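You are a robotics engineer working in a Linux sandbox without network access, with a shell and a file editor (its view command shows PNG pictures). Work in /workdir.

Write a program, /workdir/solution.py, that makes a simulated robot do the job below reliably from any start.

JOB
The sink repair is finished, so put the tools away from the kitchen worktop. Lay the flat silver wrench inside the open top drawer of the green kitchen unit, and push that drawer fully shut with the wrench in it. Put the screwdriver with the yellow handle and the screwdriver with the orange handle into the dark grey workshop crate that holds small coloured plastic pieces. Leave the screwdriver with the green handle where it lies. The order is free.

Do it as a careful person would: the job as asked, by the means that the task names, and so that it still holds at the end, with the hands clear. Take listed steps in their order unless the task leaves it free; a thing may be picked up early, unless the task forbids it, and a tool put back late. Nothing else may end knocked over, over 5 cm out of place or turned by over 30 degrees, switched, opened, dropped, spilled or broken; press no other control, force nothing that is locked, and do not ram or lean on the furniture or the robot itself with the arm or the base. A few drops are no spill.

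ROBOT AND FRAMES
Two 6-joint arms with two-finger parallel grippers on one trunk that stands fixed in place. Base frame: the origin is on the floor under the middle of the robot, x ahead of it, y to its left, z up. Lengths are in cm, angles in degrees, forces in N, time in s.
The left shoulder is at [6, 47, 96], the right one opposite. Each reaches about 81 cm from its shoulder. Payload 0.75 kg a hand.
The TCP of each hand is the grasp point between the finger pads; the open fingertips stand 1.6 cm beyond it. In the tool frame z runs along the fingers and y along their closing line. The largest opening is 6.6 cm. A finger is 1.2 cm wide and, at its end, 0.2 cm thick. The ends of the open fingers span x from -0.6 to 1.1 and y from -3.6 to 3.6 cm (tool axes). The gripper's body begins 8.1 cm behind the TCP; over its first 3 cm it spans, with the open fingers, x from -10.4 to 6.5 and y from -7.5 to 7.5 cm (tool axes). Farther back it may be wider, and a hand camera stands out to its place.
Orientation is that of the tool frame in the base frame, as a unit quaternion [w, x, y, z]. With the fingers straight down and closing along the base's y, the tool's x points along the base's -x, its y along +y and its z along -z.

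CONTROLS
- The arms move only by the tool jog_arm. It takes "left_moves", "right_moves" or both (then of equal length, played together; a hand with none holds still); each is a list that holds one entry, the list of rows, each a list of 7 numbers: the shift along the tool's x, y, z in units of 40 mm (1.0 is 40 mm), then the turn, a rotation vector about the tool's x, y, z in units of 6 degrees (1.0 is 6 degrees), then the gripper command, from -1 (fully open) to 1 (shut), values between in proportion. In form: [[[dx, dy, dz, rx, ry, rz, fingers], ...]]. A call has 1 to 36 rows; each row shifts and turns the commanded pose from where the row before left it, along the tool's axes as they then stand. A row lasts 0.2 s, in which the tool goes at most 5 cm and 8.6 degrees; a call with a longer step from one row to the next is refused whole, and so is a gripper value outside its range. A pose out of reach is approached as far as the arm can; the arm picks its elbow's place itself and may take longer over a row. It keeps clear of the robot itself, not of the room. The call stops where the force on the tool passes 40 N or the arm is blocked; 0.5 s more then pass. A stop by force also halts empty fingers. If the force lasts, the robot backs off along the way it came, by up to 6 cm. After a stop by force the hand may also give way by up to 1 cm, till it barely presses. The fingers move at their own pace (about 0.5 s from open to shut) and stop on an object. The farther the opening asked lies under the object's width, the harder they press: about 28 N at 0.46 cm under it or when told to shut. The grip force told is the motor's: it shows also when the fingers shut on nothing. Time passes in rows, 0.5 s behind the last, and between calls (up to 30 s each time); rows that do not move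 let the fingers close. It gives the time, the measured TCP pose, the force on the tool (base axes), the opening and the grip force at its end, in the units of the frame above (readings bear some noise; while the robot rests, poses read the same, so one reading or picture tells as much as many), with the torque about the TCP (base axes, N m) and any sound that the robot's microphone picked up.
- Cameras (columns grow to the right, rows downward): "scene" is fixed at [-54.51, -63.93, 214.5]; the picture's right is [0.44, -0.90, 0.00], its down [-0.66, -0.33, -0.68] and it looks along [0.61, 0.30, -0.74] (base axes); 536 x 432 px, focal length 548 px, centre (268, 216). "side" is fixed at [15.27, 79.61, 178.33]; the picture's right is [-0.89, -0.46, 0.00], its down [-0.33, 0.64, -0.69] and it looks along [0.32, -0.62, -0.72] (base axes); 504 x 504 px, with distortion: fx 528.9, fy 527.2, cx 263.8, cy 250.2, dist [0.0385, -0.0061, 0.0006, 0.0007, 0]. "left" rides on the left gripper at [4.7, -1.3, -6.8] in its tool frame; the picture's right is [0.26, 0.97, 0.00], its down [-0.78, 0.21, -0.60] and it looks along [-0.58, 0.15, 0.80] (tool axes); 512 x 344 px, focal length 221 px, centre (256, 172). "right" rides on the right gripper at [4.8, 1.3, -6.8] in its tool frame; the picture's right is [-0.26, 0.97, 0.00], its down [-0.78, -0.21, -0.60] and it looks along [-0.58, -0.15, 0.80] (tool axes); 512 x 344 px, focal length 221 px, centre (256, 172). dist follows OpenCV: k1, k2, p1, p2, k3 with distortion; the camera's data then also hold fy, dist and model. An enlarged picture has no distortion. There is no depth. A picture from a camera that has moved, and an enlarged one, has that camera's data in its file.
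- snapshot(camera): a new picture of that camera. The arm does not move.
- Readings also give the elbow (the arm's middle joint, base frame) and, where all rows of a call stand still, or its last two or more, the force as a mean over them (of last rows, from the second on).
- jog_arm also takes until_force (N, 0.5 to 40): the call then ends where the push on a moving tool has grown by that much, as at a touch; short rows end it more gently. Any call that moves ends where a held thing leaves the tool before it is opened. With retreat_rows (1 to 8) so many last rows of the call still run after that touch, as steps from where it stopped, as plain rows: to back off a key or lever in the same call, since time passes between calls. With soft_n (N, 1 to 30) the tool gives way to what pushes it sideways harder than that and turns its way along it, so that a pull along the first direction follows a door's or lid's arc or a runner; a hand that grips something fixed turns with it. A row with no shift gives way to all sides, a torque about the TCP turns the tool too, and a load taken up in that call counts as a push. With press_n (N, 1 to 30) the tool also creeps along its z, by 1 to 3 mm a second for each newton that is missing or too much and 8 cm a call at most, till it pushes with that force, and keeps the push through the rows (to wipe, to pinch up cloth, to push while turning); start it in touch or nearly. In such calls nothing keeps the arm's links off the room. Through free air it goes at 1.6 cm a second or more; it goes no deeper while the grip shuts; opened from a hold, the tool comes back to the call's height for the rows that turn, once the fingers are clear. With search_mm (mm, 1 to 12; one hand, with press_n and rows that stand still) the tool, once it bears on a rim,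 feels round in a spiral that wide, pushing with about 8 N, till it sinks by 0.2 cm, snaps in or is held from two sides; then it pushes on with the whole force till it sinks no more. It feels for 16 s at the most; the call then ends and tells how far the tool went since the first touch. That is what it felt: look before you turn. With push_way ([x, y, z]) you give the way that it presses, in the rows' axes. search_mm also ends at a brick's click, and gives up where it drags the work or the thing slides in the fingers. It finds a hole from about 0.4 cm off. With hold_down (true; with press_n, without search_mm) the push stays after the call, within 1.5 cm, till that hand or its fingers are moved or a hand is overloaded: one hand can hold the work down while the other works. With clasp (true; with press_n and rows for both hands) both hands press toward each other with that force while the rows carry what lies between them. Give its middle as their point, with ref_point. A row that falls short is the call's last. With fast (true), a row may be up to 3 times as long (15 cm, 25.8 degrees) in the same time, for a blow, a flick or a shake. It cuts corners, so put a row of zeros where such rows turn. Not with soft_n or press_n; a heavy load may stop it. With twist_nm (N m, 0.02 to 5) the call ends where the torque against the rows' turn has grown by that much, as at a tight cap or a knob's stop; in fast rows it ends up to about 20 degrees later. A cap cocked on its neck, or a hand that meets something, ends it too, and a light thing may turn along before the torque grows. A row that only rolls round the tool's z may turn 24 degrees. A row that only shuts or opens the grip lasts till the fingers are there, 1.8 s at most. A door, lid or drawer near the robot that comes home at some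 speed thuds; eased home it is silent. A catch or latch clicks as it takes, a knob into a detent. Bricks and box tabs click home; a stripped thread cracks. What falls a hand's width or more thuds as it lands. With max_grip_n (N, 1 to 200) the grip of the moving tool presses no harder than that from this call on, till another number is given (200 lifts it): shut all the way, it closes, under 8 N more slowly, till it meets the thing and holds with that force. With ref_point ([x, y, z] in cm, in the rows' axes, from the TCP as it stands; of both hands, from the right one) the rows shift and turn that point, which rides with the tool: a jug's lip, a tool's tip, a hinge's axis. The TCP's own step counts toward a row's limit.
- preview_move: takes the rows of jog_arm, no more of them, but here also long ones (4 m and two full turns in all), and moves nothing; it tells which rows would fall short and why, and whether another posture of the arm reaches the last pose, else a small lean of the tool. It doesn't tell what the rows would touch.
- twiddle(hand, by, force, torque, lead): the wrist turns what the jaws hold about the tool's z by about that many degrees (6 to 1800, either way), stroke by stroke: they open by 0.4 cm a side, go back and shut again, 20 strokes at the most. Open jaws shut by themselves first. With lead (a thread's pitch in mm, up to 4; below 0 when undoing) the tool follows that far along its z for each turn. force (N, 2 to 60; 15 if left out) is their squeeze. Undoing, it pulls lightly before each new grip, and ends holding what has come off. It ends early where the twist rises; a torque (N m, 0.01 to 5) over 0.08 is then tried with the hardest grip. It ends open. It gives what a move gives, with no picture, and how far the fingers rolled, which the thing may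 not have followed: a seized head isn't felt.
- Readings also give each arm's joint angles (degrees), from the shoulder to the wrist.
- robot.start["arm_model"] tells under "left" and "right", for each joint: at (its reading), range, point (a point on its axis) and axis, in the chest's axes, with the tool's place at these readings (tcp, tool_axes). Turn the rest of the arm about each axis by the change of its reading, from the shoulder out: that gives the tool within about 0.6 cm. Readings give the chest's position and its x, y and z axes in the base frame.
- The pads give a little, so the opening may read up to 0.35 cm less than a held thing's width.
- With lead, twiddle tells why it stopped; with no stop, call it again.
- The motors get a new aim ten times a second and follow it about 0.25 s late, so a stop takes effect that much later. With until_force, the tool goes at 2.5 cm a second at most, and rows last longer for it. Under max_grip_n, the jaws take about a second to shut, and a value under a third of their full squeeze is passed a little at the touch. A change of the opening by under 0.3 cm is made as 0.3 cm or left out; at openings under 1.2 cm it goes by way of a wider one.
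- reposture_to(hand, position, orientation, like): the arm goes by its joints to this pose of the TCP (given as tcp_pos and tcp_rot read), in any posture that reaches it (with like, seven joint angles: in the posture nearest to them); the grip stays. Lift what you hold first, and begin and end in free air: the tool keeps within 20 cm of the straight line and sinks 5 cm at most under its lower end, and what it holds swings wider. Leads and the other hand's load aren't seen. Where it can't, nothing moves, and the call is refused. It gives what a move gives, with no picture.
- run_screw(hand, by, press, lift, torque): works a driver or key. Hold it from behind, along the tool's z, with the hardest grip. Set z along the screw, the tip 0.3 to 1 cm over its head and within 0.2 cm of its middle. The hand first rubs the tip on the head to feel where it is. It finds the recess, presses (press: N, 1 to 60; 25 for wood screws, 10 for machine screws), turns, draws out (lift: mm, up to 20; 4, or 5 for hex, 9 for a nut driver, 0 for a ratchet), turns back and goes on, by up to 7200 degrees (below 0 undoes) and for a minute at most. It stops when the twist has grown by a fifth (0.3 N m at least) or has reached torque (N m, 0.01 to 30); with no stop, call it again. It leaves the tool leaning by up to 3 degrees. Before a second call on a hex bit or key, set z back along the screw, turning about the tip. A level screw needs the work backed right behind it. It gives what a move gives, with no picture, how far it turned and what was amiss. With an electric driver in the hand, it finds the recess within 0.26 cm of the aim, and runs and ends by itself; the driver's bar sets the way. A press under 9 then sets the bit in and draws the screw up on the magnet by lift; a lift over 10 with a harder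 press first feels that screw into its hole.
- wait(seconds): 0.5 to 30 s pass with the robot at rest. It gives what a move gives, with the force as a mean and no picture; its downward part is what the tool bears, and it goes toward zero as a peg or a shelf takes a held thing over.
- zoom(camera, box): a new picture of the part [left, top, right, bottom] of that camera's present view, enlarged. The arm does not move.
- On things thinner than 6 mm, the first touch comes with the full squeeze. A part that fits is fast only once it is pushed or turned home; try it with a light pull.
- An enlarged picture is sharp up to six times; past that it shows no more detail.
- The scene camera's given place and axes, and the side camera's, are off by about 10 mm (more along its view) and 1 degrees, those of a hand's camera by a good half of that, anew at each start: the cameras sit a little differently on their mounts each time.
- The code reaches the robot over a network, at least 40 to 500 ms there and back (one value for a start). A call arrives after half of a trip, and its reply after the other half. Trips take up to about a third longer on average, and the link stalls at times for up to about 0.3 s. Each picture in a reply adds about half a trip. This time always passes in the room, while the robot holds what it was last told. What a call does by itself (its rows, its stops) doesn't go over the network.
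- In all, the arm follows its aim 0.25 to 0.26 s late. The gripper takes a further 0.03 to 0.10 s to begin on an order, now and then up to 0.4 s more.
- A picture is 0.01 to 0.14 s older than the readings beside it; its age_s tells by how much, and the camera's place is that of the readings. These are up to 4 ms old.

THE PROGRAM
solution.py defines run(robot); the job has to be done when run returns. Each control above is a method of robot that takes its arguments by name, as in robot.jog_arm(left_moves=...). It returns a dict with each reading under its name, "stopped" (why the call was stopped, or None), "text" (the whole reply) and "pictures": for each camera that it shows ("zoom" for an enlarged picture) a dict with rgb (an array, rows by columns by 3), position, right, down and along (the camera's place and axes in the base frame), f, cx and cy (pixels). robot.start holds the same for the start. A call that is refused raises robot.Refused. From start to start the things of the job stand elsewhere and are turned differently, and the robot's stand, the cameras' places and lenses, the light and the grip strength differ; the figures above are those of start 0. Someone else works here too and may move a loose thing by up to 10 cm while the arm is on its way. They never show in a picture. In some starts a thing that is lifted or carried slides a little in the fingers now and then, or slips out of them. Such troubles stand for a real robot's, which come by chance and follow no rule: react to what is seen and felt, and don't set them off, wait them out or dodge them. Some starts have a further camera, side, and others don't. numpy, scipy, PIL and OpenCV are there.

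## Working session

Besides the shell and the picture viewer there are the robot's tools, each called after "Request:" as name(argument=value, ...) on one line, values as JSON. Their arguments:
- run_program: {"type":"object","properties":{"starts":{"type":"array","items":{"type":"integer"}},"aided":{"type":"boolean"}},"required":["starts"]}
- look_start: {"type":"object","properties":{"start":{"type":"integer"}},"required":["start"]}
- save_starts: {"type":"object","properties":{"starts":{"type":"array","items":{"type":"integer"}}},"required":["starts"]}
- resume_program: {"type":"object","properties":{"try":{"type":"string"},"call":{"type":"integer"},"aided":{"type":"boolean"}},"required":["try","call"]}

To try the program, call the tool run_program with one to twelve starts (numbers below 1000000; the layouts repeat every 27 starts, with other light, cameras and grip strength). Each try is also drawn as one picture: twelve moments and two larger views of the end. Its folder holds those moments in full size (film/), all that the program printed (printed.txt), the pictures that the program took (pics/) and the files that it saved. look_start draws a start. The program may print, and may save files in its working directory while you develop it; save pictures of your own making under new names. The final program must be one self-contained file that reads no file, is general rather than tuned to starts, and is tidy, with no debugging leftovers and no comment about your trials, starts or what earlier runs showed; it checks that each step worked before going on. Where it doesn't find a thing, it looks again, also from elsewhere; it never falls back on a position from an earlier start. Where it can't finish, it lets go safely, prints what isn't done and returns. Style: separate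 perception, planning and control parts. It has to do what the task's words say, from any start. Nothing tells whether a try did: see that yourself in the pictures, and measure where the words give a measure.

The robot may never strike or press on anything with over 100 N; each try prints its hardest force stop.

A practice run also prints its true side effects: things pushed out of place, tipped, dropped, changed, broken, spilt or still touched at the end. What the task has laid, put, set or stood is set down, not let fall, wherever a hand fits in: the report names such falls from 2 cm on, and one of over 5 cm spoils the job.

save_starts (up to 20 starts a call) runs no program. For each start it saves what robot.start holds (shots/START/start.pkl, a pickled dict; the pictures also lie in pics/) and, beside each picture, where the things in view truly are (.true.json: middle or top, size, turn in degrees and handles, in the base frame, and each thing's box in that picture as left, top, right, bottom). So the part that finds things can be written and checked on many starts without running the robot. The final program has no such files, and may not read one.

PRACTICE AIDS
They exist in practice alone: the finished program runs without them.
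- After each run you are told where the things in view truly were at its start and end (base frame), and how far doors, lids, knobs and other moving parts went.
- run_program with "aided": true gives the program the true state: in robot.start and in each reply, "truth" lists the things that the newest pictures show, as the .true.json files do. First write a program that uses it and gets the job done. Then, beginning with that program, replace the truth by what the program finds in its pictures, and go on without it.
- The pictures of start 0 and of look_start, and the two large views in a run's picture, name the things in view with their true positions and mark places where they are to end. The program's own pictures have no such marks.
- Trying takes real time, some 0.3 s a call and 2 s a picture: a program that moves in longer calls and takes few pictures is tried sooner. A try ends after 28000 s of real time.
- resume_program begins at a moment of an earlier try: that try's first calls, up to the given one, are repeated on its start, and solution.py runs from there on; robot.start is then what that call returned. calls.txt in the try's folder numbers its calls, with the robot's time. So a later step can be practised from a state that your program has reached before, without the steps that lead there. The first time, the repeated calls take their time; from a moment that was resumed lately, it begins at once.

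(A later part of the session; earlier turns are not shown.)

```bash
cd /workdir; cat dev/src/20_planning.py
```

```text
# ======================================================================================
# Planning
# ======================================================================================

def attitude(heading, pitch, roll=0.0):
    """Tool axes for fingers that lean `pitch` along a heading and are rolled about it.
    The hand camera trails the fingers, and they close across the heading."""
    angles = np.stack(np.broadcast_arrays(heading, roll, np.negative(pitch)), axis=-1)
    return Rotation.from_euler("ZXY", angles, degrees=True).as_matrix() * [-1.0, 1.0, -1.0]


def fingertip_points(opening):
    return box_points([-0.6, 0.6], [-opening / 2 - 0.2, opening / 2 + 0.2], [FINGERTIP])


def finger_points(opening):
    sections = [(-1.0, 1.4, 0.9), (-4.0, 2.2, 1.6), (-6.5, 1.6, 2.0)]
    return np.vstack([fingertip_points(opening)] + [
        box_points([-half, half], [-opening / 2 - thick, opening / 2 + thick], [z])
        for z, half, thick in sections])


GRIPPER_BODY = np.vstack([
    box_points([-2.4, 2.4], np.linspace(-7.5, 7.5, 7), [-8.1, -11.1]),      # finger rail
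    box_points([-3.0, 0.0, 3.0], [-3.0, 3.0], np.arange(-13.0, -24, -2.5)),  # motor and wrist
    box_points([4.2, 6.5], [-2.3, 0.0, 2.3], [-6.5, -8.8]),                 # hand camera
    box_points([-10.4, -8.0, -5.5], [-2.3, 2.3], [-9.5, -12.0, -14.5]),     # bracket opposite
])


def gripper_points(opening):
    return np.vstack([finger_points(opening), GRIPPER_BODY])


class ArmModel:
    """Tells which poses an arm reaches, elbow up and wrist not flipped."""

    def __init__(self, model, chest):
        points = np.array(model["point"]) + chest
        self.shoulder, elbow, wrist = points[1], points[3], points[5]
        self.upper, self.fore = length(elbow - self.shoulder), length(wrist - elbow)
        self.hand = length(np.array(model["tcp"]) + chest - wrist)
        self.limits = np.array(model["range"])
        _, upper_rise, fore_rise = self._links(wrist)
        self.shoulder_zero = model["at"][1] + np.degrees(upper_rise)
        self.elbow_zero = model["at"][3] - np.degrees(upper_rise - fore_rise)
        self.play = np.eye(3)   # turn from the tool axes as read to the true ones

    def _links(self, wrist):
        offset = wrist - self.shoulder
        span = length(offset)
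        rise = np.arcsin(offset[..., 2] / span)
        spread = (self.upper ** 2 - self.fore ** 2) / span
        return (span, rise + np.arccos(np.clip((span + spread) / (2 * self.upper), -1, 1)),
                rise - np.arccos(np.clip((span - spread) / (2 * self.fore), -1, 1)))

    def bearing(self, point):
        return heading_of(point - self.shoulder)

    def reserve(self, pose):
        """How far the arm is from full stretch; negative too where a joint is near its end."""
        axes = pose.rotation @ self.play.T
        closing, fingers = axes[..., 1], axes[..., 2]
        wrist = pose.position - SAG - self.hand * fingers
        span, upper_rise, fore_rise = self._links(wrist)
        outward = heading_vector(self.bearing(wrist))
        forearm = np.cos(fore_rise)[..., None] * outward + np.sin(fore_rise)[..., None] * UP
        level = np.cross(UP, outward)
        hinge = np.cross(forearm, fingers)
        bend = np.degrees(np.arctan2(length(hinge), np.sum(forearm * fingers, axis=-1)))

        def angle(first, second):
            return np.degrees(np.arctan2(length(np.cross(first, second)),
                                         np.sum(first * second, axis=-1)))

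        joint_room = np.min([
            self.limits[1, 1] - (self.shoulder_zero - np.degrees(upper_rise)),
            self.limits[3, 1] - (self.elbow_zero + np.degrees(upper_rise - fore_rise)),
            self.limits[4, 1] - angle(hinge, level),
            self.limits[5, 1] - bend,
            self.limits[6, 1] - angle(hinge, closing),
            bend - 10], axis=0)
        return np.minimum(self.upper + self.fore - span, joint_room - 4)


LEAST_RESERVE = 0.7


def strain(reserve):
    """Cost of working near full stretch, where the arm is least exact."""
    return np.where(reserve < LEAST_RESERVE, np.inf, (np.maximum(4.0 - reserve, 0) / 2) ** 2)


def outside(*gaps):
    """Distance from a box, given how far a point is beyond it along each axis."""
    return np.sqrt(sum(np.maximum(gap, 0) ** 2 for gap in gaps))


@dataclass
class Room:
    """What the hands must stay clear of."""
    edge: float                 # x of the worktop's front edge
    crate: Thing = None
    drawer: Drawer = None       # while it is open

    def depth_in_crate(self, points):
        """How far within the crate's walls points are, seen from above; negative outside."""
        if self.crate is None:
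            return np.full(points.shape[:-1], -np.inf)
        beyond = np.abs(self.crate.to_own(points)[..., :2]) - CRATE_SIZE / 2
        return np.maximum(-beyond.max(-1), 0) - length(np.maximum(beyond, 0))

    def depth_in_drawer(self, points):
        if self.drawer is None:
            return np.full(points.shape[:-1], -np.inf)
        return np.minimum(points[..., 0] - self.drawer.front,
                          DRAWER_WIDTH / 2 - np.abs(points[..., 1] - self.drawer.middle))

    def wall_gaps(self, points):
        """Distances from the walls of the crate and the drawer, and from the worktop."""
        x, z = points[..., 0], points[..., 2]
        return np.array([
            outside(np.abs(self.depth_in_crate(points) - 0.4) - 0.4, z - CRATE_RIM),
            outside(np.abs(self.depth_in_drawer(points) - DRAWER_WALL / 2) - DRAWER_WALL / 2, z - DRAWER_TOP),
            outside(self.edge - x, z - WORKTOP)])

    def wall_gap(self, points, floor):
        """Least distance of each set of points from all that rises above this floor."""
        gaps = self.wall_gaps(points).min(-1)
        return gaps[0] if floor >= WORKTOP else gaps.min(0)

    def gaps(self, points):
        """Distances from each of the obstacles."""
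        x, y, z = np.moveaxis(points, -1, 0)
        return np.array([*self.wall_gaps(points),
                         outside(-self.depth_in_drawer(points), z - DRAWER_FLOOR),
                         outside(self.edge + 36 - x),   # tap, bottle, jug and wall
                         outside(x - STAND_FRONT, np.abs(y) - STAND_SIDE, z - STAND_TOP)])

    def hazard(self, points):
        """How bad it is to lose a load over these places: it may end on the floor or in the sink."""
        inset, height = points[..., 0] - self.edge, points[..., 2] - WORKTOP
        caught = (self.depth_in_crate(points) > 3) | (self.depth_in_drawer(points) > 6) & (inset < LANE - 2)
        return np.where(caught, 1.0, 4 * ramp(np.abs(inset - LANE), 1, 4) + 0.25 * np.maximum(height - 5, 0))


def sample_way(*poses):
    """Closely spaced poses along straight ways through the given ones."""
    legs = []
    for start, goal in zip(poses, poses[1:]):
        far, turn = start.distance(goal)
        legs.append(start.towards(goal, np.linspace(0, 1, 2 + int(max(far / 2, turn / 8)))))
    return Pose(np.vstack([leg.position for leg in legs]), np.vstack([leg.rotation for leg in legs]))


def detours(arm, start, goal):
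    """Lists of waypoints that lead over or round what may stand between two poses."""
    def via(along, turned, rise, back):
        place = start.position + along * (goal.position - start.position)
        place[2] = max(start.position[2], goal.position[2]) + rise
        return Pose(place - back * heading_vector(arm.bearing(place)),
                    start.towards(goal, [turned]).rotation[0])

    routes = [[via(*choice)] for choice in zip(*combinations(
        [0, 0.25, 0.5, 0.75, 1], [0, 0.5, 1], [0, 4, 9], [-4, 0, 4, 9]))]
    for rise, back, pitch in zip(*combinations([0, 5, 12], [0, 6, 14], [20, 40])):
        first, last, middle = via(0, 0, rise, back), via(1, 1, rise, back), via(0.5, 0, rise, back)
        neutral = Pose(middle.position, attitude(arm.bearing(middle.position), pitch))
        routes += [[neutral], [first, last], [first, neutral, last]]
    return routes


def lane_routes(room, start, goal):
    """Lists of waypoints that lead low along the worktop's front strip, then up to the goal."""
    low = max(start.position[2], WORKTOP + 5)
    routes = []
    for inset, along, turned in zip(*combinations([LANE, LANE - 1.5, LANE - 3], np.linspace(0, 1, 6), [0, 0.5, 1])):
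        x, y = room.edge + inset, start.position[1] + along * (goal.position[1] - start.position[1])
        rotations = start.towards(goal, [turned * along, turned]).rotation
        routes.append([Pose(np.array([x, start.position[1], low]), start.rotation),
                       Pose(np.array([x, y, low]), rotations[0]),
                       Pose(np.array([x, y, max(low, goal.position[2])]), rotations[1])])
    return routes


def plan_route(arm, room, start, goal, outline, loaded=False):
    """Waypoints that take the hand (with the given outline) clear of the room to the goal.
    A load is kept low over the worktop as far as can be."""
    def least_gaps(poses):
        return room.gaps(poses.carry(outline)).min((1, 2))

    ends = start.towards(goal, [0, 1])
    wanted_gaps = np.minimum(least_gaps(ends) - 0.1, 3.5)
    wanted_reserve = min(LEAST_RESERVE, arm.reserve(ends).min() - 0.1)

    def effort(way):
        steps = length(np.diff(way.position, axis=0))
        return steps @ (1 + loaded * room.hazard(way.position[1:]))

    routes = [[]] + (lane_routes(room, start, goal) if loaded else []) + detours(arm, start, goal)
    best_cost, best = np.inf, None
    for vias in routes:
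        way = sample_way(start, *vias, goal)
        cost = effort(way) + 2 * len(vias)
        if cost >= best_cost or arm.reserve(way).min() < wanted_reserve:
            continue
        gaps = least_gaps(way)
        cost += 30 * np.maximum(wanted_gaps - gaps, 0).max()
        if cost < best_cost and (gaps >= np.minimum(wanted_gaps, 1.5)).all():
            best_cost, best = cost, vias + [goal]
        if not loaded and best_cost < start.distance(goal)[0] + 2:
            break
    if best is None:
        raise OutOfReach("there is no clear way for the hand")
    return best


def plan_rest(arm, pitch=15, heading=0):
    """A pose high before the arm's shoulder, clear of everything."""
    rotation = attitude(heading, pitch)
    wrist = arm.shoulder + [22.0, 0.0, 40.0]
    return Pose(wrist + arm.hand * rotation[:, 2], rotation)


def plan_look(arm, room, target, distance, swing=0.0):
    """A pose from which the hand camera sees the target from above, between the fingertips."""
    pitch, turn, farther = combinations(np.arange(-20, 51, 2.5), [0, -12, 12, -25, 25], [0, 4, 8])
    rotation = attitude(arm.bearing(target) + swing + turn, pitch)
    camera, sight = np.array([4.7, 0.0, -6.8]), unit(np.array([-0.42, 0.0, 1.0]))
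    poses = Pose(target - rotation @ camera - (rotation @ sight) * (distance + farther)[:, None],
                 rotation)
    clear = room.gaps(poses.carry(gripper_points(FULL_OPENING))).min((0, 2)) > 4
    cost = ((pitch + 20) / 25) ** 2 + (turn / 15) ** 2 + farther / 4 + strain(arm.reserve(poses) - 1)
    cost[~clear] = np.inf
    if not np.isfinite(cost.min()):
        raise OutOfReach("no place to look from")
    return poses[np.argmin(cost)]


@dataclass
class Grasp:
    pose: Pose          # fingertips on the ground, astride the thing
    hover: Pose         # just above that
    pitch: float        # lean of the fingers along the thing
    skew: float         # how far the closing fingers have to turn the thing
    axis: np.ndarray    # the held thing's heading, in tool axes
    middle: np.ndarray  # its middle, in tool axes
    cost: float


def choose_grasp(arm, room, thing, section, candidates, cost):
    """The cheapest of the candidates (flip, skew, pitch, roll, offset along the thing) that the
    arm reaches clear of all walls. `section` is the thing's width and thickness."""
    cost, flip, skew, pitch, roll, offset = np.array([cost, *candidates])[:, np.isfinite(cost)]
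    width, thickness = section
    if not len(cost):
        return None
    rotation = attitude(thing.heading + flip + skew, pitch, roll)
    fingers = rotation[..., 2]
    above = -(fingertip_points(width) @ rotation[:, 2].T).min(0) - thickness / 2
    depth = above / -fingers[:, 2]
    held = thing.middle + offset[:, None] * heading_vector(thing.heading)
    poses = Pose(held - depth[:, None] * fingers, rotation)
    hovers = poses.shifted(4.0 * UP - 1.3 * heading_vector(thing.heading + flip + skew))
    cost = cost + strain(np.minimum(arm.reserve(poses), arm.reserve(hovers) + 0.5))
    order = np.argsort(cost)[:np.isfinite(cost).sum()]
    outline = gripper_points(FULL_OPENING)
    for chunk in np.array_split(order, len(order) // 500 + 1):
        gaps = [room.wall_gap(places[chunk].carry(outline), thing.middle[2]) for places in (poses, hovers)]
        for index in chunk[np.minimum(*gaps) > 1.8]:
            lean = np.radians(pitch[index])
            axis = np.array([-np.cos(lean), 0.0, np.sin(lean)]) * np.cos(np.radians(flip[index]))
            return Grasp(poses[index], hovers[index], pitch[index], skew[index], axis,
                         depth[index] * UP - offset[index] * axis, cost[index])
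    return None


def plan_wrench_grasp(arm, room, wrench):
    """The thin wrench needs both fingertips down, so the hand hardly rolls."""
    candidates = flip, skew, pitch, roll, offset = combinations(
        [0, 180], np.arange(-60, 61, 5), np.arange(0, 44, 3), [-6, -3, 0, 3, 6], np.arange(-3, 4))
    turn = wrap(wrench.heading + flip + skew - arm.bearing(wrench.middle))
    tips = wrench.middle[0] + offset * heading_vector(wrench.heading)[0]
    on_ground = (tips > room.edge + 1.5) | (wrench.middle[2] < WORKTOP)
    cost = ((skew / 8) ** 2 + (roll / 3) ** 2 + (pitch / 25) ** 2 + (offset / 1.2) ** 2
            + (turn / 90) ** 2 + np.where((np.abs(turn) < 125) & on_ground, 0, np.inf))
    return choose_grasp(arm, room, wrench, (WRENCH_WIDTH, WRENCH_THICKNESS), candidates, cost)


def plan_screwdriver_grasp(arm, room, screwdriver, lean=30):
    """Fingers on the handle and over the worktop. The more they lean, the farther the hand reaches."""
    candidates = flip, skew, pitch, roll, offset = combinations(
        [0, 180], np.arange(-40, 41, 4), np.arange(0, 43, 3), np.arange(-18, 19, 3),
        np.arange(-2, 3.1, 0.5))
    turn = wrap(screwdriver.heading + flip + skew - arm.bearing(screwdriver.middle))
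    tips = (screwdriver.middle[0] + offset * heading_vector(screwdriver.heading)[0]
            + np.tan(np.radians(pitch)) * heading_vector(screwdriver.heading + flip)[:, 0])
    cost = ((skew / 9) ** 2 + (roll / 8) ** 2 + ((pitch - lean) / 12) ** 2 + (offset / 2) ** 2
            + np.maximum(room.edge + 2.5 - tips, 0) ** 2
            + np.where((np.abs(turn) < 125) & (tips > room.edge + 1.2), 0, np.inf))
    return choose_grasp(arm, room, screwdriver, [2 * HANDLE_RADIUS] * 2, candidates, cost)


def rod_points(grasp, stations, radius):
    """Outline of a held rod in tool axes; stations count from its middle along its heading."""
    across = np.array([0.0, 1.0, 0.0])
    ring = np.array([across, -across, np.cross(grasp.axis, across), np.cross(across, grasp.axis)])
    axis = grasp.middle + np.outer(stations, grasp.axis)
    return (axis[:, None] + radius * ring).reshape(-1, 3)


def held_wrench_points(grasp):
    return rod_points(grasp, np.linspace(-0.5, 0.5, 9) * WRENCH_LENGTH, WRENCH_THICKNESS / 2)


def held_screwdriver_points(grasp):
    shaft = -HANDLE_LENGTH / 2 - COLLAR_LENGTH - np.linspace(0, SHAFT_LENGTH, 5)
    return np.vstack([rod_points(grasp, np.linspace(-0.5, 0.5, 5) * HANDLE_LENGTH, HANDLE_RADIUS),
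                      rod_points(grasp, shaft, 0.3)])


def resting_poses(grasp, middle, rotation, outline, surface):
    """Hand poses with the held thing's middle over `middle` and the lowest point on a surface."""
    position = middle - rotation @ grasp.middle
    position[..., 2] = surface - (rotation[..., 2, :] @ outline.T).min(-1)
    return Pose(position, rotation)


def plan_relay(giver, taker, room, grasp):
    """Where the one hand should lay its screwdriver on the front strip for the other to take."""
    flip = 0 if grasp.axis[0] < 0 else 180
    outline = np.vstack([held_screwdriver_points(grasp), fingertip_points(2 * HANDLE_RADIUS)])
    between = (giver.shoulder[1] + taker.shoulder[1]) / 2
    roll = np.arange(-35, 36, 5.0)
    options = []
    for y, inset, heading in zip(*combinations(between + np.arange(-2, 15, 2.0), [2.5, 3.2, 4.0], [-10, 0, 10])):
        laid = Thing(np.array([room.edge + inset, y, WORKTOP + HANDLE_RADIUS]), heading)
        poses = resting_poses(grasp, laid.middle, attitude(heading + flip, grasp.pitch, roll), outline, WORKTOP)
        cost = strain(giver.reserve(poses.shifted(2.5 * UP))) + (roll / 20) ** 2 + 2 * (4.0 - inset) ** 2
        cost[room.wall_gap(poses.carry(gripper_points(4.0)), WORKTOP) < 3] = np.inf
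        options.append((cost.min(), laid, poses[np.argmin(cost)]))
    best_cost, best = np.inf, None
    for cost, laid, pose in sorted(options, key=lambda option: option[0]):
        next_grasp = plan_screwdriver_grasp(taker, room, laid) if cost < best_cost else None
        if next_grasp is not None and cost + next_grasp.cost < best_cost:
            best_cost, best = cost + next_grasp.cost, pose
    if best is None:
        raise OutOfReach("there is no place that both hands reach")
    return best


def plan_crate_entry(arm, room, rest, outline):
    """A pose over the rim from which the hand goes straight to `rest` without touching a wall."""
    outward = heading_vector(arm.bearing(rest.position))
    best_cost, best = np.inf, None
    for back, lean in zip(*combinations([0, 3, 6, 9], [0, 6, 12, 18, 24])):
        tilt = Rotation.from_rotvec(np.cross(outward, UP) * lean, degrees=True).as_matrix()
        top = Pose(rest.position - back * outward, tilt @ rest.rotation)
        top = top.shifted((CRATE_RIM + 3.8 - top.carry(outline)[:, 2].min()) * UP)
        way = sample_way(top, rest.shifted(3 * UP), rest)
        gap = room.wall_gap(way.carry(outline), CRATE_FLOOR).min()
        cost = (strain(arm.reserve(way).min()) + (lean / 15) ** 2 + (back / 8) ** 2
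                + (np.inf if gap < 1.2 else 2 * max(3 - gap, 0) ** 2))
        if cost < best_cost:
            best_cost, best = cost, top
    return best_cost, best


def plan_crate_placement(arm, room, grasp, clutter):
    """Poses over the crate and on its floor, with the screwdriver as clear of the pieces
    as can be had."""
    crate, grip = room.crate, 2 * HANDLE_RADIUS
    flip = 0 if grasp.axis[0] < 0 else 180
    half = CRATE_SIZE / 2 - 4
    along, across, turn = combinations(np.arange(-half[0], half[0] + 0.1),
                                       np.arange(-half[1], half[1] + 0.1), np.arange(-100, 101, 10))
    middle = crate.to_world(np.stack([along, across, 0 * along], axis=-1))
    heading = arm.bearing(middle) + turn + flip

    def footprint(stations, sides):
        axis = heading_vector(heading)[:, None, None]
        return crate.to_own(middle[:, None, None] + np.array(stations)[:, None, None] * axis
                            + np.array(sides)[:, None] * np.cross(UP, axis))

    blade = -HANDLE_LENGTH / 2 - COLLAR_LENGTH - SHAFT_LENGTH
    ends = np.abs(footprint([blade, HANDLE_LENGTH / 2], [0.0])[..., :2])
    fits = (ends < CRATE_SIZE / 2 - 2).all((1, 2, 3))
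    near = length((middle - arm.shoulder)[:, :2]) < arm.upper + arm.fore + arm.hand - 4
    middle, heading = middle[fits & near], heading[fits & near]
    if not len(middle):
        raise OutOfReach("the crate is out of reach")
    held_at = -grasp.middle @ grasp.axis
    crowding = (8 * clutter.at(footprint(np.linspace(-6.5, 4.5, 9), [-0.8, 0.8])).mean((1, 2))
                + 4 * clutter.at(footprint([held_at - 0.5, held_at + 1.5], [-1.8, 1.8])).mean((1, 2))
                + 2 * clutter.at(footprint(np.linspace(blade, -7, 5), [0.0])).mean((1, 2)))

    spot, roll, raised = combinations(np.arange(len(middle)), np.arange(-32, 33, 8), [0, 6, 12])
    rotation = attitude(heading[spot] - flip, grasp.pitch - raised, roll)
    low_parts = np.vstack([held_screwdriver_points(grasp), fingertip_points(grip + 1)])
    poses = resting_poses(grasp, middle[spot], rotation, low_parts, CRATE_FLOOR)
    cost = (3 * crowding[spot] + (roll / 25) ** 2 + (raised / 8) ** 2
            + strain(arm.reserve(poses.shifted(2.5 * UP))))
    outline = np.vstack([held_screwdriver_points(grasp), gripper_points(grip + 1)])
    order = np.argsort(cost)[:min(np.isfinite(cost).sum(), 24000)]
    for chunk in np.array_split(order, len(order) // 2000 + 1):
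        gap = room.wall_gap(poses[chunk].carry(outline), CRATE_FLOOR)
        headroom = poses[chunk].carry(GRIPPER_BODY)[..., 2].min(-1) - CRATE_FLOOR - PIECE_HEIGHT
        cost[chunk] += np.where((gap < 1.5) | (headroom < 0.4), np.inf,
                                np.maximum(3.5 - gap, 0) ** 2 + 2 * np.maximum(1.5 - headroom, 0) ** 2)
    best_cost, best = np.inf, None
    for index in order[np.argsort(cost[order])][:150]:
        if cost[index] >= best_cost:
            break
        entry_cost, entry = plan_crate_entry(arm, room, poses[index], outline)
        if cost[index] + entry_cost < best_cost:
            best_cost, best = cost[index] + entry_cost, (entry, poses[index])
    if best is None:
        raise OutOfReach("there is no place in the crate that the hand reaches")
    LOG('crate placement', best_cost, best[0].position, best[1].position, arm.reserve(best[0]), arm.reserve(best[1]))  #DEV
    return best


def plan_drawer_placement(arm, room, grasp):
    """Poses over the drawer and on its floor, with the wrench well inside it."""
    drawer = room.drawer
    heading, ahead, aside = combinations(np.arange(-130, 131, 10), np.arange(-4, 5, 2.0), np.arange(-16, 17, 4.0))
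    middle = np.stack([(drawer.front + DRAWER_WALL + room.edge) / 2 + ahead, drawer.middle + aside, 0 * aside], axis=-1)
    low_parts = np.vstack([held_wrench_points(grasp), fingertip_points(WRENCH_WIDTH)])
    rests = resting_poses(grasp, middle, attitude(heading, grasp.pitch), low_parts, DRAWER_FLOOR)
    tops = rests.shifted((WORKTOP + 4 - DRAWER_FLOOR) * UP)
    outline = np.vstack([low_parts, gripper_points(WRENCH_WIDTH + 1)])
    gap = np.min([room.wall_gap(rests.shifted(rise * UP).carry(outline), DRAWER_FLOOR)
                  for rise in (0, 4, 8, 12)], axis=0)
    cost = (strain(np.minimum(arm.reserve(rests), arm.reserve(tops)) - 1)
            + np.where(gap < 2.5, np.inf, np.maximum(5.5 - gap, 0) ** 2)
            + length(middle - grasp.pose.position * [1, 1, 0]) / 15
            + ((heading - heading_of(grasp.pose.rotation @ -AHEAD)) / 100) ** 2
            + (wrap(heading - arm.bearing(middle)) / 90) ** 2)
    best = np.argmin(cost)
    if not np.isfinite(cost[best]):
        raise OutOfReach("the drawer is out of reach")
    LOG('drawer placement', cost[best], heading[best], middle[best], gap[best])  #DEV
    return tops[best], rests[best]


def plan_drawer_push(arm, room):
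    """Poses above and before the drawer's front, and where the push should end. The shut
    fingertips bear beside the pull and end lying flat enough to pass under the worktop."""
    drawer = room.drawer

    def pushing(x, y, heading, pitch):
        rotation = attitude(heading, pitch)
        return Pose(np.array([x, y, PULL_HEIGHT - 1]) - rotation @ (FINGERTIP * UP), rotation)

    best_cost, best = np.inf, None
    for side, heading, pitch in zip(*combinations([-1, 1], [15, 0, -15], [40, 52, 65])):
        y = drawer.middle + side * (PULL_LENGTH / 2 + 5)
        before = pushing(drawer.front - 4.0, y, heading, pitch)
        above = before.shifted((DRAWER_TOP + 8 - PULL_HEIGHT) * UP)
        home = pushing(room.edge + RECESS, y, heading, 65)
        reserve = arm.reserve(sample_way(above, before, home.shifted(AHEAD))).min()
        stand_gap = Room(np.inf).gaps(sample_way(above, before).carry(gripper_points(0.0))).min()
        cost = (strain(reserve - 2) + abs(heading) / 15 + (65 - pitch) / 20
                + (np.inf if stand_gap < 4 else max(8 - stand_gap, 0)))
        if cost < best_cost:
            best_cost, best = cost, (above, before, home)
    if best is None:
        raise OutOfReach("the drawer's front is out of reach")
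    return best
```

```bash
cd /workdir; cat dev/src/30_control.py
```

```text
# ======================================================================================
# Control
# ======================================================================================

class Link:
    """The robot, with its latest readings and the sounds that it has heard."""

    def __init__(self, robot):
        self.robot = robot
        self.readings = robot.start
        self.clicks = 0

    def jog(self, side, rows, **options):
        try:
            self.readings = self.robot.jog_arm(**{f"{side}_moves": [rows]}, **options)
        except self.robot.Refused as refusal:
            raise Setback(f"a move was refused ({refusal})") from refusal
        self.clicks += any("click" in str(value) for name, value in self.readings.items()
                           if name != "text")
        LOG.jog(side, rows, options, self.readings)  #DEV
        return self.readings["stopped"]

    def picture(self, camera):
        return LOG.pic(self.robot.snapshot(camera=camera), self.readings)["pictures"][camera]  #DEV
        return self.robot.snapshot(camera=camera)["pictures"][camera]


class Hand:
    """Moves one hand to true poses, making up for the play and friction of its joints."""

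    SHIFT_UNIT, TURN_UNIT, MOST_ROWS = 4.0, 6.0, 36

    def __init__(self, link, side):
        self.link, self.side = link, side
        start = link.readings
        self.arm = ArmModel(start["arm_model"][side], np.array(start["chest position"]))
        self.fingers = -1.0
        self.held_width = None

    @property
    def read_pose(self):
        w, x, y, z = self.link.readings[f"{self.side}_tcp_rot"]
        return Pose(np.array(self.link.readings[f"{self.side}_tcp_pos"]),
                    Rotation.from_quat([x, y, z, w]).as_matrix())

    @property
    def pose(self):
        read = self.read_pose
        return Pose(read.position + SAG, read.rotation @ self.arm.play)

    @property
    def opening(self):
        return self.link.readings[f"{self.side}_width"]

    @property
    def is_open(self):
        return self.opening > FULL_OPENING - 0.1

    def _jog(self, steps, **options):
        rows = [[*map(float, step), self.fingers] for step in steps]
        stopped = self.link.jog(self.side, rows, **options)
        if self.held_width is not None and self.opening < 0.4 * self.held_width:
            self.held_width = None
            raise Dropped("it slipped out of the fingers")
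        return stopped

    def follow(self, route, pace):
        """Go through the poses without a halt, at `pace` cm a row; tells whether nothing stopped it."""
        poses = [self.read_pose] + [Pose(pose.position - SAG, pose.rotation @ self.arm.play.T) for pose in route]
        steps = []
        for start, goal in zip(poses, poses[1:]):
            far, turn = start.distance(goal)
            way = start.towards(goal, np.linspace(0, 1, 2 + int(max(far / pace, turn / min(7.0, 3 * pace)))))
            before = np.swapaxes(way.rotation[:-1], 1, 2)
            shifts = (before @ np.diff(way.position, axis=0)[..., None])[..., 0]
            turns = Rotation.from_matrix(before @ way.rotation[1:]).as_rotvec(degrees=True)
            steps += list(np.hstack([shifts / self.SHIFT_UNIT, turns / self.TURN_UNIT]))
        return not any(self._jog(steps[first:first + self.MOST_ROWS])
                       for first in range(0, len(steps), self.MOST_ROWS))

    def move(self, goal, pace=3.0, within=1.0):
        """Go straight to the goal, and close in till it is near enough."""
        stops = 0
        for _ in range(6):
            far, turn = self.pose.distance(goal)
            if far < within and turn < 3.0:
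                return
            if stops > 2:
                raise Setback("the hand met something on its way")
            stops += not self.follow([goal], pace if far > 3 else min(pace, 1.0))
        far, turn = self.pose.distance(goal)
        if far > within + 1.5 or turn > 8.0:
            raise Setback("the hand did not get to its place")

    def rise(self, height):
        """Straight up by that much, giving up reach where the arm would be stretched."""
        goal = self.pose.shifted(height * UP)
        inward = -heading_vector(self.arm.bearing(goal.position))
        for _ in range(12):
            if self.arm.reserve(goal) < LEAST_RESERVE:
                goal = goal.shifted(0.5 * inward)
        self.move(goal, pace=1.0, within=0.8)

    def set_opening(self, opening, **options):
        self.fingers = float(np.clip(1 - 2 * opening / FULL_OPENING, -1, 1))
        self._jog(np.zeros((1, 6)), **options)

    def press(self, way, force, most, rows=3):
        """Creep along `way` till the hand bears on something; tells whether it does
        within `most` cm."""
        start = self.pose.position
        still = 0
        for _ in range(int(5 + 3 * most)):
            before = self.pose
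            if self._jog(np.zeros((rows, 6)), press_n=force,
                         push_way=[float(part) for part in before.rotation.T @ way]):
                return True
            still = still + 1 if (self.pose.position - before.position) @ way < 0.06 else 0
            if still == 2:
                return True
            if (self.pose.position - start) @ way > most:
                break
        return False

    def grip(self, narrowest, widest):
        """Shut the fingers; tells whether they hold something of the right width."""
        self.set_opening(0.0)
        self._jog(np.zeros((2, 6)))
        if narrowest < self.opening < widest:
            self.held_width = self.opening
        return self.held_width is not None

    def release(self, gap):
        """Open the fingers by `gap`."""
        self.held_width = None
        self.set_opening(self.opening + gap)
        self._jog(np.zeros((2, 6)))
```

```bash
cd /workdir; cat dev/src/40_job.py
```

```text
# ======================================================================================
# The job
# ======================================================================================

@dataclass(frozen=True)
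class Tool:
    """How to find, grip and carry one of the tools."""
    name: str
    find: object        # (view, zone) -> Thing or None
    plan_grasp: object  # (arm, room, thing) -> Grasp or None
    outline: object     # grasp -> its points in tool axes
    widths: tuple       # least and greatest opening of a good grip
    opening: float      # with which the fingers come down
    lift: float         # how far it goes straight up before it is carried off
    period: float       # 180 if its two ends need not be told apart


def screwdriver(colour):
    return Tool(f"{colour} screwdriver", partial(find_screwdriver, colour=colour),
                plan_screwdriver_grasp, held_screwdriver_points, (1.7, 2.7), 5.2, 1.5, 360)


WRENCH = Tool("wrench", find_wrench, plan_wrench_grasp, held_wrench_points, (0.8, 2.5), 4.0, 3.8, 180)


class Job:
    """The right hand serves the drawer and the left one the crate."""

    def __init__(self, robot):
        self.link = Link(robot)
        self.left, self.right = Hand(self.link, "left"), Hand(self.link, "right")
        pictures = robot.start["pictures"]
        self.cameras = {hand: HandCamera(pictures[hand.side]) for hand in (self.left, self.right)}
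        scene = View.of(pictures["scene"])
        self.scene_axes = levelling_turn(scene, 1.0) @ scene.axes
        self.scene_error = np.zeros(3)  # places as the scene camera sees them, less the left hand's
        self.room = Room(np.inf)
        self.clutter = None
        self.loads = {}     # for each hand, the tool and the grasp that it took last
        self.laid = set()   # tools that were set down in their places
        self.fallen = set()  # tools that fell into their places

    # ---- looking

    def overview(self):
        view = View.of(self.link.picture("scene"))
        return replace(view, position=view.position - self.scene_error, axes=self.scene_axes)

    def glance(self, hand):
        """The view from where the hand is."""
        self.open(hand)
        view, hand.arm.play = self.cameras[hand].view(self.link.picture(hand.side), hand.read_pose,
                                                      hand.arm.play, self.room.crate)
        LOG.view(view, hand)  #DEV
        return view

    def look(self, hand, target, distance=31.0, swing=0.0):
        """The view of a target from above; it also tells where the edge is for this hand."""
        self.open(hand)
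        self.travel(hand, plan_look(hand.arm, self.room, target, distance, swing))
        view = self.glance(hand)
        edge, clarity = find_edge(view, self.room.edge, 3.5)
        if clarity > 0.45:
            self.room.edge = edge
        return view

    def search(self, hand, name, find, guess, spots, distance):
        """Look at the guess and at each spot, then again from the sides, till `find` tells of something."""
        targets = spots if guess is None else [guess] + spots
        for swing in (0, 35, -35):
            for target in targets:
                try:
                    found = find(self.look(hand, target, distance, swing))
                except OutOfReach:
                    continue
                LOG('search', name, target, found, LOG.best)  #DEV
                if found is not None:
                    return found
        raise Setback(f"the {name} is not to be seen")

    def worktop(self, hand):
        """The part of the worktop that this hand might reach."""
        y = hand.arm.shoulder[1]
        return Zone(np.array([self.room.edge - 1, y - 72]), np.array([self.room.edge + 33, y + 72]), WORKTOP)

    def locate(self, hand, tool, guess=None):
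        """Where the tool lies, as the hand's camera sees it from near by."""
        LOG.tag = 'locate ' + tool.name  #DEV
        room, y = self.room, hand.arm.shoulder[1]
        zones = [self.worktop(hand)]
        spots = [np.array([room.edge + 10, share * y, WORKTOP]) for share in (0.7, 0.3, -0.1, 1.1)]
        if tool is WRENCH:
            low = np.array([room.drawer.front + DRAWER_WALL, room.drawer.middle - DRAWER_WIDTH / 2])
            zones.append(Zone(low, np.array([room.edge + 5, low[1] + DRAWER_WIDTH]), DRAWER_FLOOR))
            spots.insert(1, np.array([room.edge - 8, room.drawer.middle + 8, DRAWER_FLOOR]))

        def find(view):
            return max(filter(None, (tool.find(view, zone) for zone in zones)),
                       key=lambda thing: thing.score, default=None)

        guess = guess or find(self.overview())
        thing = self.search(hand, tool.name, find, guess and guess.middle, spots, 31.0)
        if guess is None or length(thing.middle - guess.middle) > 6:
            with suppress(OutOfReach):
                thing = find(self.look(hand, thing.middle)) or thing
        return thing

    def survey(self):
        """Find the worktop's edge and the crate, and let each camera see its fingers against the wall."""
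        LOG.tag = 'survey'  #DEV
        scene = self.overview()
        edge, clarity = find_edge(scene, 60.0, 25.0)
        for hand in (self.left, self.right):
            if clarity < 0.3:
                edge, clarity = find_edge(self.glance(hand), 60.0, 25.0)
        if clarity < 0.3:
            raise Setback("the worktop is not to be seen")
        self.room.edge = edge
        self.room.crate = find_crate(scene, self.worktop(self.left))
        LOG('survey', edge, clarity, self.room.crate)  #DEV
        for hand in (self.left, self.right):
            self.travel(hand, plan_rest(hand.arm, 58, -25 * np.sign(hand.arm.shoulder[1])))
            self.glance(hand)
            self.park(hand)

    def survey_drawer(self):
        """Find the open drawer, then look at it again with its nearer end in full view."""
        LOG.tag = 'drawer'  #DEV
        hand, room = self.right, self.room
        y = hand.arm.shoulder[1]
        find = partial(find_drawer, zone=self.before_unit())
        spots = [np.array([room.edge - 18, y + aside, DRAWER_TOP]) for aside in (-13, -33, 7)]
        room.drawer = drawer = self.search(hand, "open drawer", find, None, spots, 45.0)
        target = np.array([drawer.front + 10, drawer.middle + 14, DRAWER_TOP])
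        if length(target - spots[0]) > 6:
            room.drawer = find(self.look(hand, target, 45.0)) or drawer
        LOG('drawer', room.drawer)  #DEV

    def before_unit(self):
        """Where the front of an open drawer may be."""
        y = self.right.arm.shoulder[1]
        return Zone(np.array([self.room.edge - 45, y - 60]), np.array([self.room.edge - 6, y + 30]), DRAWER_TOP)

    def survey_crate(self, scenes, tool, thing):
        """The scene camera sees the crate best; a tool that the left hand has just located
        tells how far off that camera is. The hand's own view adds to the map of the pieces."""
        LOG.tag = 'crate'  #DEV
        hand, room = self.left, self.room
        for scene in scenes:
            twin = tool.find(scene, Zone.around(thing.middle, 4.5, WORKTOP, thing.heading))
            if twin is not None and abs(wrap(twin.heading - thing.heading)) < 8:
                error = twin.middle - thing.middle
                self.scene_error = self.scene_error + error
                scenes = [replace(scene, position=scene.position - error) for scene in scenes]
                break
        sightings = [(scene, find_crate(scene, self.worktop(hand))) for scene in scenes]
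        sightings = sorted((pair for pair in sightings if pair[1]), key=lambda pair: pair[1].score)
        LOG('scene error', self.scene_error, [pair[1] for pair in sightings])  #DEV
        if sightings:
            room.crate = sightings[-1][1]
            view = self.look(hand, room.crate.middle - 5 * AHEAD, 38.0)
            crate = find_crate(view, Zone.around(room.crate.middle, 3.0, WORKTOP, room.crate.heading))
            LOG('hand crate', crate)  #DEV
            self.clutter = Clutter(*([(view, crate)] if crate else []), sightings[-1])
            return

        def find(view):
            crate = find_crate(view, self.worktop(hand))
            return crate and (crate, Clutter((view, crate)))

        spots = [np.array([room.edge + 10, hand.arm.shoulder[1] + aside, WORKTOP]) for aside in (0, -20, 20)]
        room.crate, self.clutter = self.search(hand, "crate", find, None, spots, 42.0)

    def crate_has_moved(self):
        """Tells whether the scene camera sees the crate elsewhere now, and takes note of where."""
        LOG.tag = 'watch'  #DEV
        scene, crate = self.overview(), self.room.crate
        there = find_crate(scene, Zone.around(crate.middle, 1.0, WORKTOP, crate.heading))
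        if there is not None and there.score > crate.score - 0.15:
            return False
        now = find_crate(scene, Zone.around(crate.middle, 13.0, WORKTOP))
        LOG('watch', crate, there, now)  #DEV
        if now is None or there is not None and now.score < there.score + 0.12:
            return False
        self.room.crate = replace(now, heading=crate.heading + wrap(now.heading - crate.heading, 180))
        return True

    # ---- moving

    def open(self, hand):
        if not hand.is_open:
            hand.set_opening(FULL_OPENING)

    def travel(self, hand, goal, within=1.0):
        """Take the empty hand clear of everything to the goal."""
        *vias, _ = plan_route(hand.arm, self.room, hand.pose, goal, gripper_points(hand.opening))
        for pose in vias:
            hand.move(pose, within=1.5)
        hand.move(goal, within=within)

    def carry(self, hand, goal):
        """Take the loaded hand to the goal in one smooth move."""
        tool, grasp = self.loads[hand]
        outline = np.vstack([gripper_points(hand.opening), tool.outline(grasp)])
        for _ in range(3):
            route = plan_route(hand.arm, self.room, hand.pose, goal, outline, loaded=True)
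            LOG('carry', *[pose.position for pose in route])  #DEV
            if hand.follow(route, pace=2.5):
                return hand.move(goal, within=1.5)
        raise Setback("the hand met something on its way")

    def park(self, hand):
        rest = plan_rest(hand.arm)
        if hand.pose.distance(rest)[0] > 4:
            self.travel(hand, rest, within=2.0)

    def approach(self, hand, tool, thing):
        """Bring the open hand over the thing and see that it still lies there. The near view
        tells best where it is sideways, but not lengthways."""
        confirmed = False
        for _ in range(5):
            grasp = tool.plan_grasp(hand.arm, self.room, thing)
            if grasp is None:
                raise OutOfReach(f"the {tool.name} is out of reach")
            LOG('grasp', tool.name, thing, 'pitch', grasp.pitch, 'skew', grasp.skew, 'cost', grasp.cost, grasp.pose.position)  #DEV
            self.travel(hand, grasp.hover, within=0.7)
            LOG.tag = 'hover ' + tool.name  #DEV
            floor = WORKTOP if thing.middle[2] > WORKTOP else DRAWER_FLOOR
            seen = tool.find(self.glance(hand), Zone.around(thing.middle, 3.5, floor, thing.heading))
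            LOG('hover saw', seen, seen and thing.to_own(seen.middle), LOG.best)  #DEV
            if seen is not None:
                along, across, _ = thing.to_own(seen.middle)
                turn = wrap(seen.heading - thing.heading, tool.period)
                if abs(across) < 1.8 and abs(turn) < 10 and (confirmed or abs(along) < 2.8):
                    seen.middle -= along * heading_vector(thing.heading + turn)
                    grasp = tool.plan_grasp(hand.arm, self.room, seen) or grasp
                    if hand.pose.distance(grasp.hover)[1] > 15:
                        self.travel(hand, grasp.hover, within=0.7)
                    return grasp
            if confirmed:
                return grasp
            before, thing = thing, self.locate(hand, tool, thing)
            confirmed = length(thing.middle - before.middle) < 1.2
        raise Setback(f"the {tool.name} is not where it was seen")

    def take(self, hand, tool, grasp, slack=0.0):
        """From the hover, feel for the ground (up to `slack` cm high), grip the tool and lift it."""
        hand.set_opening(tool.opening + abs(grasp.skew) / 20)
        hand.move(grasp.pose.shifted(2.6 * UP), pace=1.0, within=0.5)
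        hand.move(grasp.pose.shifted((0.9 + slack) * UP), pace=0.6, within=0.5)
        hand.press(-UP, 3, most=1.8 + slack)
        LOG('touch', hand.pose.position - grasp.pose.position)  #DEV
        if hand.pose.position[2] - grasp.pose.position[2] > 1.2 + slack:
            raise Setback("the fingers came down on something")
        if not hand.grip(*tool.widths):
            raise Setback(f"the fingers missed the {tool.name}")
        LOG('grip', hand.opening)  #DEV
        self.loads[hand] = tool, grasp
        hand.rise(tool.lift)

    def lay(self, hand, rest, slack):
        """Lower the load till it rests, at `rest` or up to `slack` cm higher, and let go."""
        hand.move(rest.shifted((slack + 0.6) * UP), pace=2.0, within=0.6)
        with suppress(Dropped):     # this near the ground it is as good as laid
            if not hand.press(-UP, 3, most=slack + 2.5):
                raise Setback("there is nothing under the load")
            LOG('laid', hand.pose.position - rest.position)  #DEV
            hand.release(1.0)

    def put(self, hand, tool, entry, rest, slack):
        """Lay the load down in its place, back out, and see that it lies there."""
        grasp = self.loads[hand][1]
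        self.lay(hand, rest, slack)
        self.laid.add(tool)
        spot = Thing(hand.pose.carry(grasp.middle[None])[0], heading_of(hand.pose.rotation @ grasp.axis))
        hand.rise(3.0)
        hand.move(entry, pace=2.0, within=2.0)
        LOG.tag = 'check ' + tool.name  #DEV
        floor = DRAWER_FLOOR if tool is WRENCH else CRATE_FLOOR + 0.5
        seen = tool.find(self.glance(hand), Zone.around(spot.middle, 4.0, floor, spot.heading))
        LOG('check', spot, seen, LOG.best)  #DEV
        if seen is None and not self.is_in_place(tool, self.locate(hand, tool, spot)):
            self.laid.discard(tool)
            raise Setback(f"the {tool.name} did not stay in its place")

    def settle(self, hand, tool, thing, slack):
        """A tool that fell into its place is taken up again and set down properly."""
        if tool in self.laid:
            return
        self.fallen.add(tool)
        grasp = self.approach(hand, tool, thing)
        self.take(hand, tool, grasp, slack)
        self.put(hand, tool, grasp.hover, grasp.pose, slack + 0.6)

    def recover(self, hand):
        """Get the hand free and empty after a setback; a load goes back where it lay."""
        try:
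            if hand.held_width is not None:
                rest = self.loads[hand][1].pose
                self.carry(hand, rest.shifted(3 * UP))
                self.lay(hand, rest, 0.5)
            if self.room.gaps(hand.pose.carry(gripper_points(hand.opening))).min() < 3:
                hand.set_opening(min(hand.opening + 1.0, FULL_OPENING))
                hand.rise(4.0)
        except Setback as setback:
            print(f"While clearing the {hand.side} hand: {setback}.")

    # ---- the steps

    def is_in_place(self, tool, thing):
        return thing.middle[2] < WORKTOP if tool is WRENCH else self.room.depth_in_crate(thing.middle) > 0

    def stow_wrench(self):
        hand = self.right
        if self.room.drawer is None:
            self.survey_drawer()
        wrench = self.locate(hand, WRENCH)
        if self.is_in_place(WRENCH, wrench):
            return self.settle(hand, WRENCH, wrench, 0.0)
        grasp = self.approach(hand, WRENCH, wrench)
        top, rest = plan_drawer_placement(hand.arm, self.room, grasp)
        self.take(hand, WRENCH, grasp)
        self.carry(hand, top)
        self.put(hand, WRENCH, top, rest, 1.0)

    def shut_drawer(self):
        hand, room = self.right, self.room
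        above, before, home = plan_drawer_push(hand.arm, room)
        self.travel(hand, above)
        hand.set_opening(0.0)
        hand.move(before, pace=2.0)
        clicks = self.link.clicks
        try:
            hand.follow([home.shifted(-3 * AHEAD)], pace=0.7)
            for force in (7, 14, 22, 30):
                hand.press(AHEAD, force, most=max(home.position[0] - hand.pose.position[0], 0) + 2.5)
                gap = home.position[0] - hand.pose.position[0]
                LOG('pushed', force, gap, self.link.clicks - clicks)  #DEV
                if gap < 1.5 and self.link.clicks > clicks:
                    break
        finally:
            hand.move(hand.pose.shifted(-min(14.0, hand.pose.position[0] - before.position[0]) * AHEAD), pace=2.0, within=2.0)
            hand.move(hand.pose.shifted(16 * UP), within=2.0)
        LOG.tag = 'shut'  #DEV
        view = self.look(hand, np.array([room.edge - 12, room.drawer.middle + 14, DRAWER_TOP]), 45.0)
        if gap > 1.5 or find_drawer(view, self.before_unit()) is not None:
            raise Setback("the drawer is still open")
        room.drawer = None

    def relay(self, tool, thing):
        """The right hand shifts the screwdriver along the worktop into the left one's reach."""
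        hand = self.right
        self.park(self.left)
        grasp = self.approach(hand, tool, self.locate(hand, tool, thing))
        rest = plan_relay(hand.arm, self.left.arm, self.room, grasp)
        LOG('relay', rest.position, heading_of(rest.rotation @ grasp.axis), 'roll', np.degrees(np.arcsin(rest.rotation[2, 1])))  #DEV
        self.take(hand, tool, grasp)
        self.carry(hand, rest.shifted(2.5 * UP))
        self.lay(hand, rest, 0.3)
        hand.rise(3.0)
        self.park(hand)
        return Thing(rest.carry(grasp.middle[None])[0], heading_of(rest.rotation @ grasp.axis))

    def stow_screwdriver(self, tool):
        hand, room = self.left, self.room
        self.park(self.right)
        self.park(hand)
        scene = self.overview()
        thing = self.locate(hand, tool, tool.find(scene, self.worktop(hand)))
        if self.is_in_place(tool, thing):
            return self.settle(hand, tool, thing, 1.5)
        grasp = tool.plan_grasp(hand.arm, room, thing)
        if (grasp is None or grasp.cost > 4.5) and thing.middle[1] < 8:
            thing = self.relay(tool, thing)
            scene = self.overview()
            thing = self.locate(hand, tool, thing)
        self.survey_crate([self.overview(), scene], tool, thing)
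        grasp = self.approach(hand, tool, thing)
        self.crate_has_moved()
        entry, rest = plan_crate_placement(hand.arm, room, grasp, self.clutter)
        self.take(hand, tool, grasp)
        self.carry(hand, entry)
        while self.crate_has_moved():
            entry, rest = plan_crate_placement(hand.arm, room, grasp, self.clutter)
            self.carry(hand, entry)
        self.put(hand, tool, entry, rest, PIECE_HEIGHT)

    def attempt(self, aim, step, tries=3):
        for _ in range(tries):
            try:
                LOG('=====', aim)  #DEV
                step()
                return True
            except Setback as setback:
                print(f"While trying to {aim}: {setback}.")
                LOG('SETBACK', setback)  #DEV
                for hand in (self.left, self.right):
                    self.recover(hand)
        print(f"Not done: {aim}.")
        return False


def run(robot):
    try: _run(robot)  #DEV
    finally: LOG.save()  #DEV
def _run(robot):  #DEV
    LOG.truth = robot.start.get('truth'); LOG.pic(robot.start, robot.start)  #DEV
    job = Job(robot)
    if not job.attempt("find the worktop", job.survey):
        return
    job.attempt("lay the wrench in the drawer", job.stow_wrench)
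    if WRENCH in job.laid | job.fallen:
        job.attempt("shut the drawer", job.shut_drawer)
    for colour in ("orange", "yellow"):
        job.attempt(f"put the {colour} screwdriver into the crate",
                    partial(job.stow_screwdriver, screwdriver(colour)))
    for hand in (job.left, job.right):
        job.attempt(f"take the {hand.side} hand clear", partial(job.park, hand))
    LOG.tag = 'end'; job.overview()  #DEV
```

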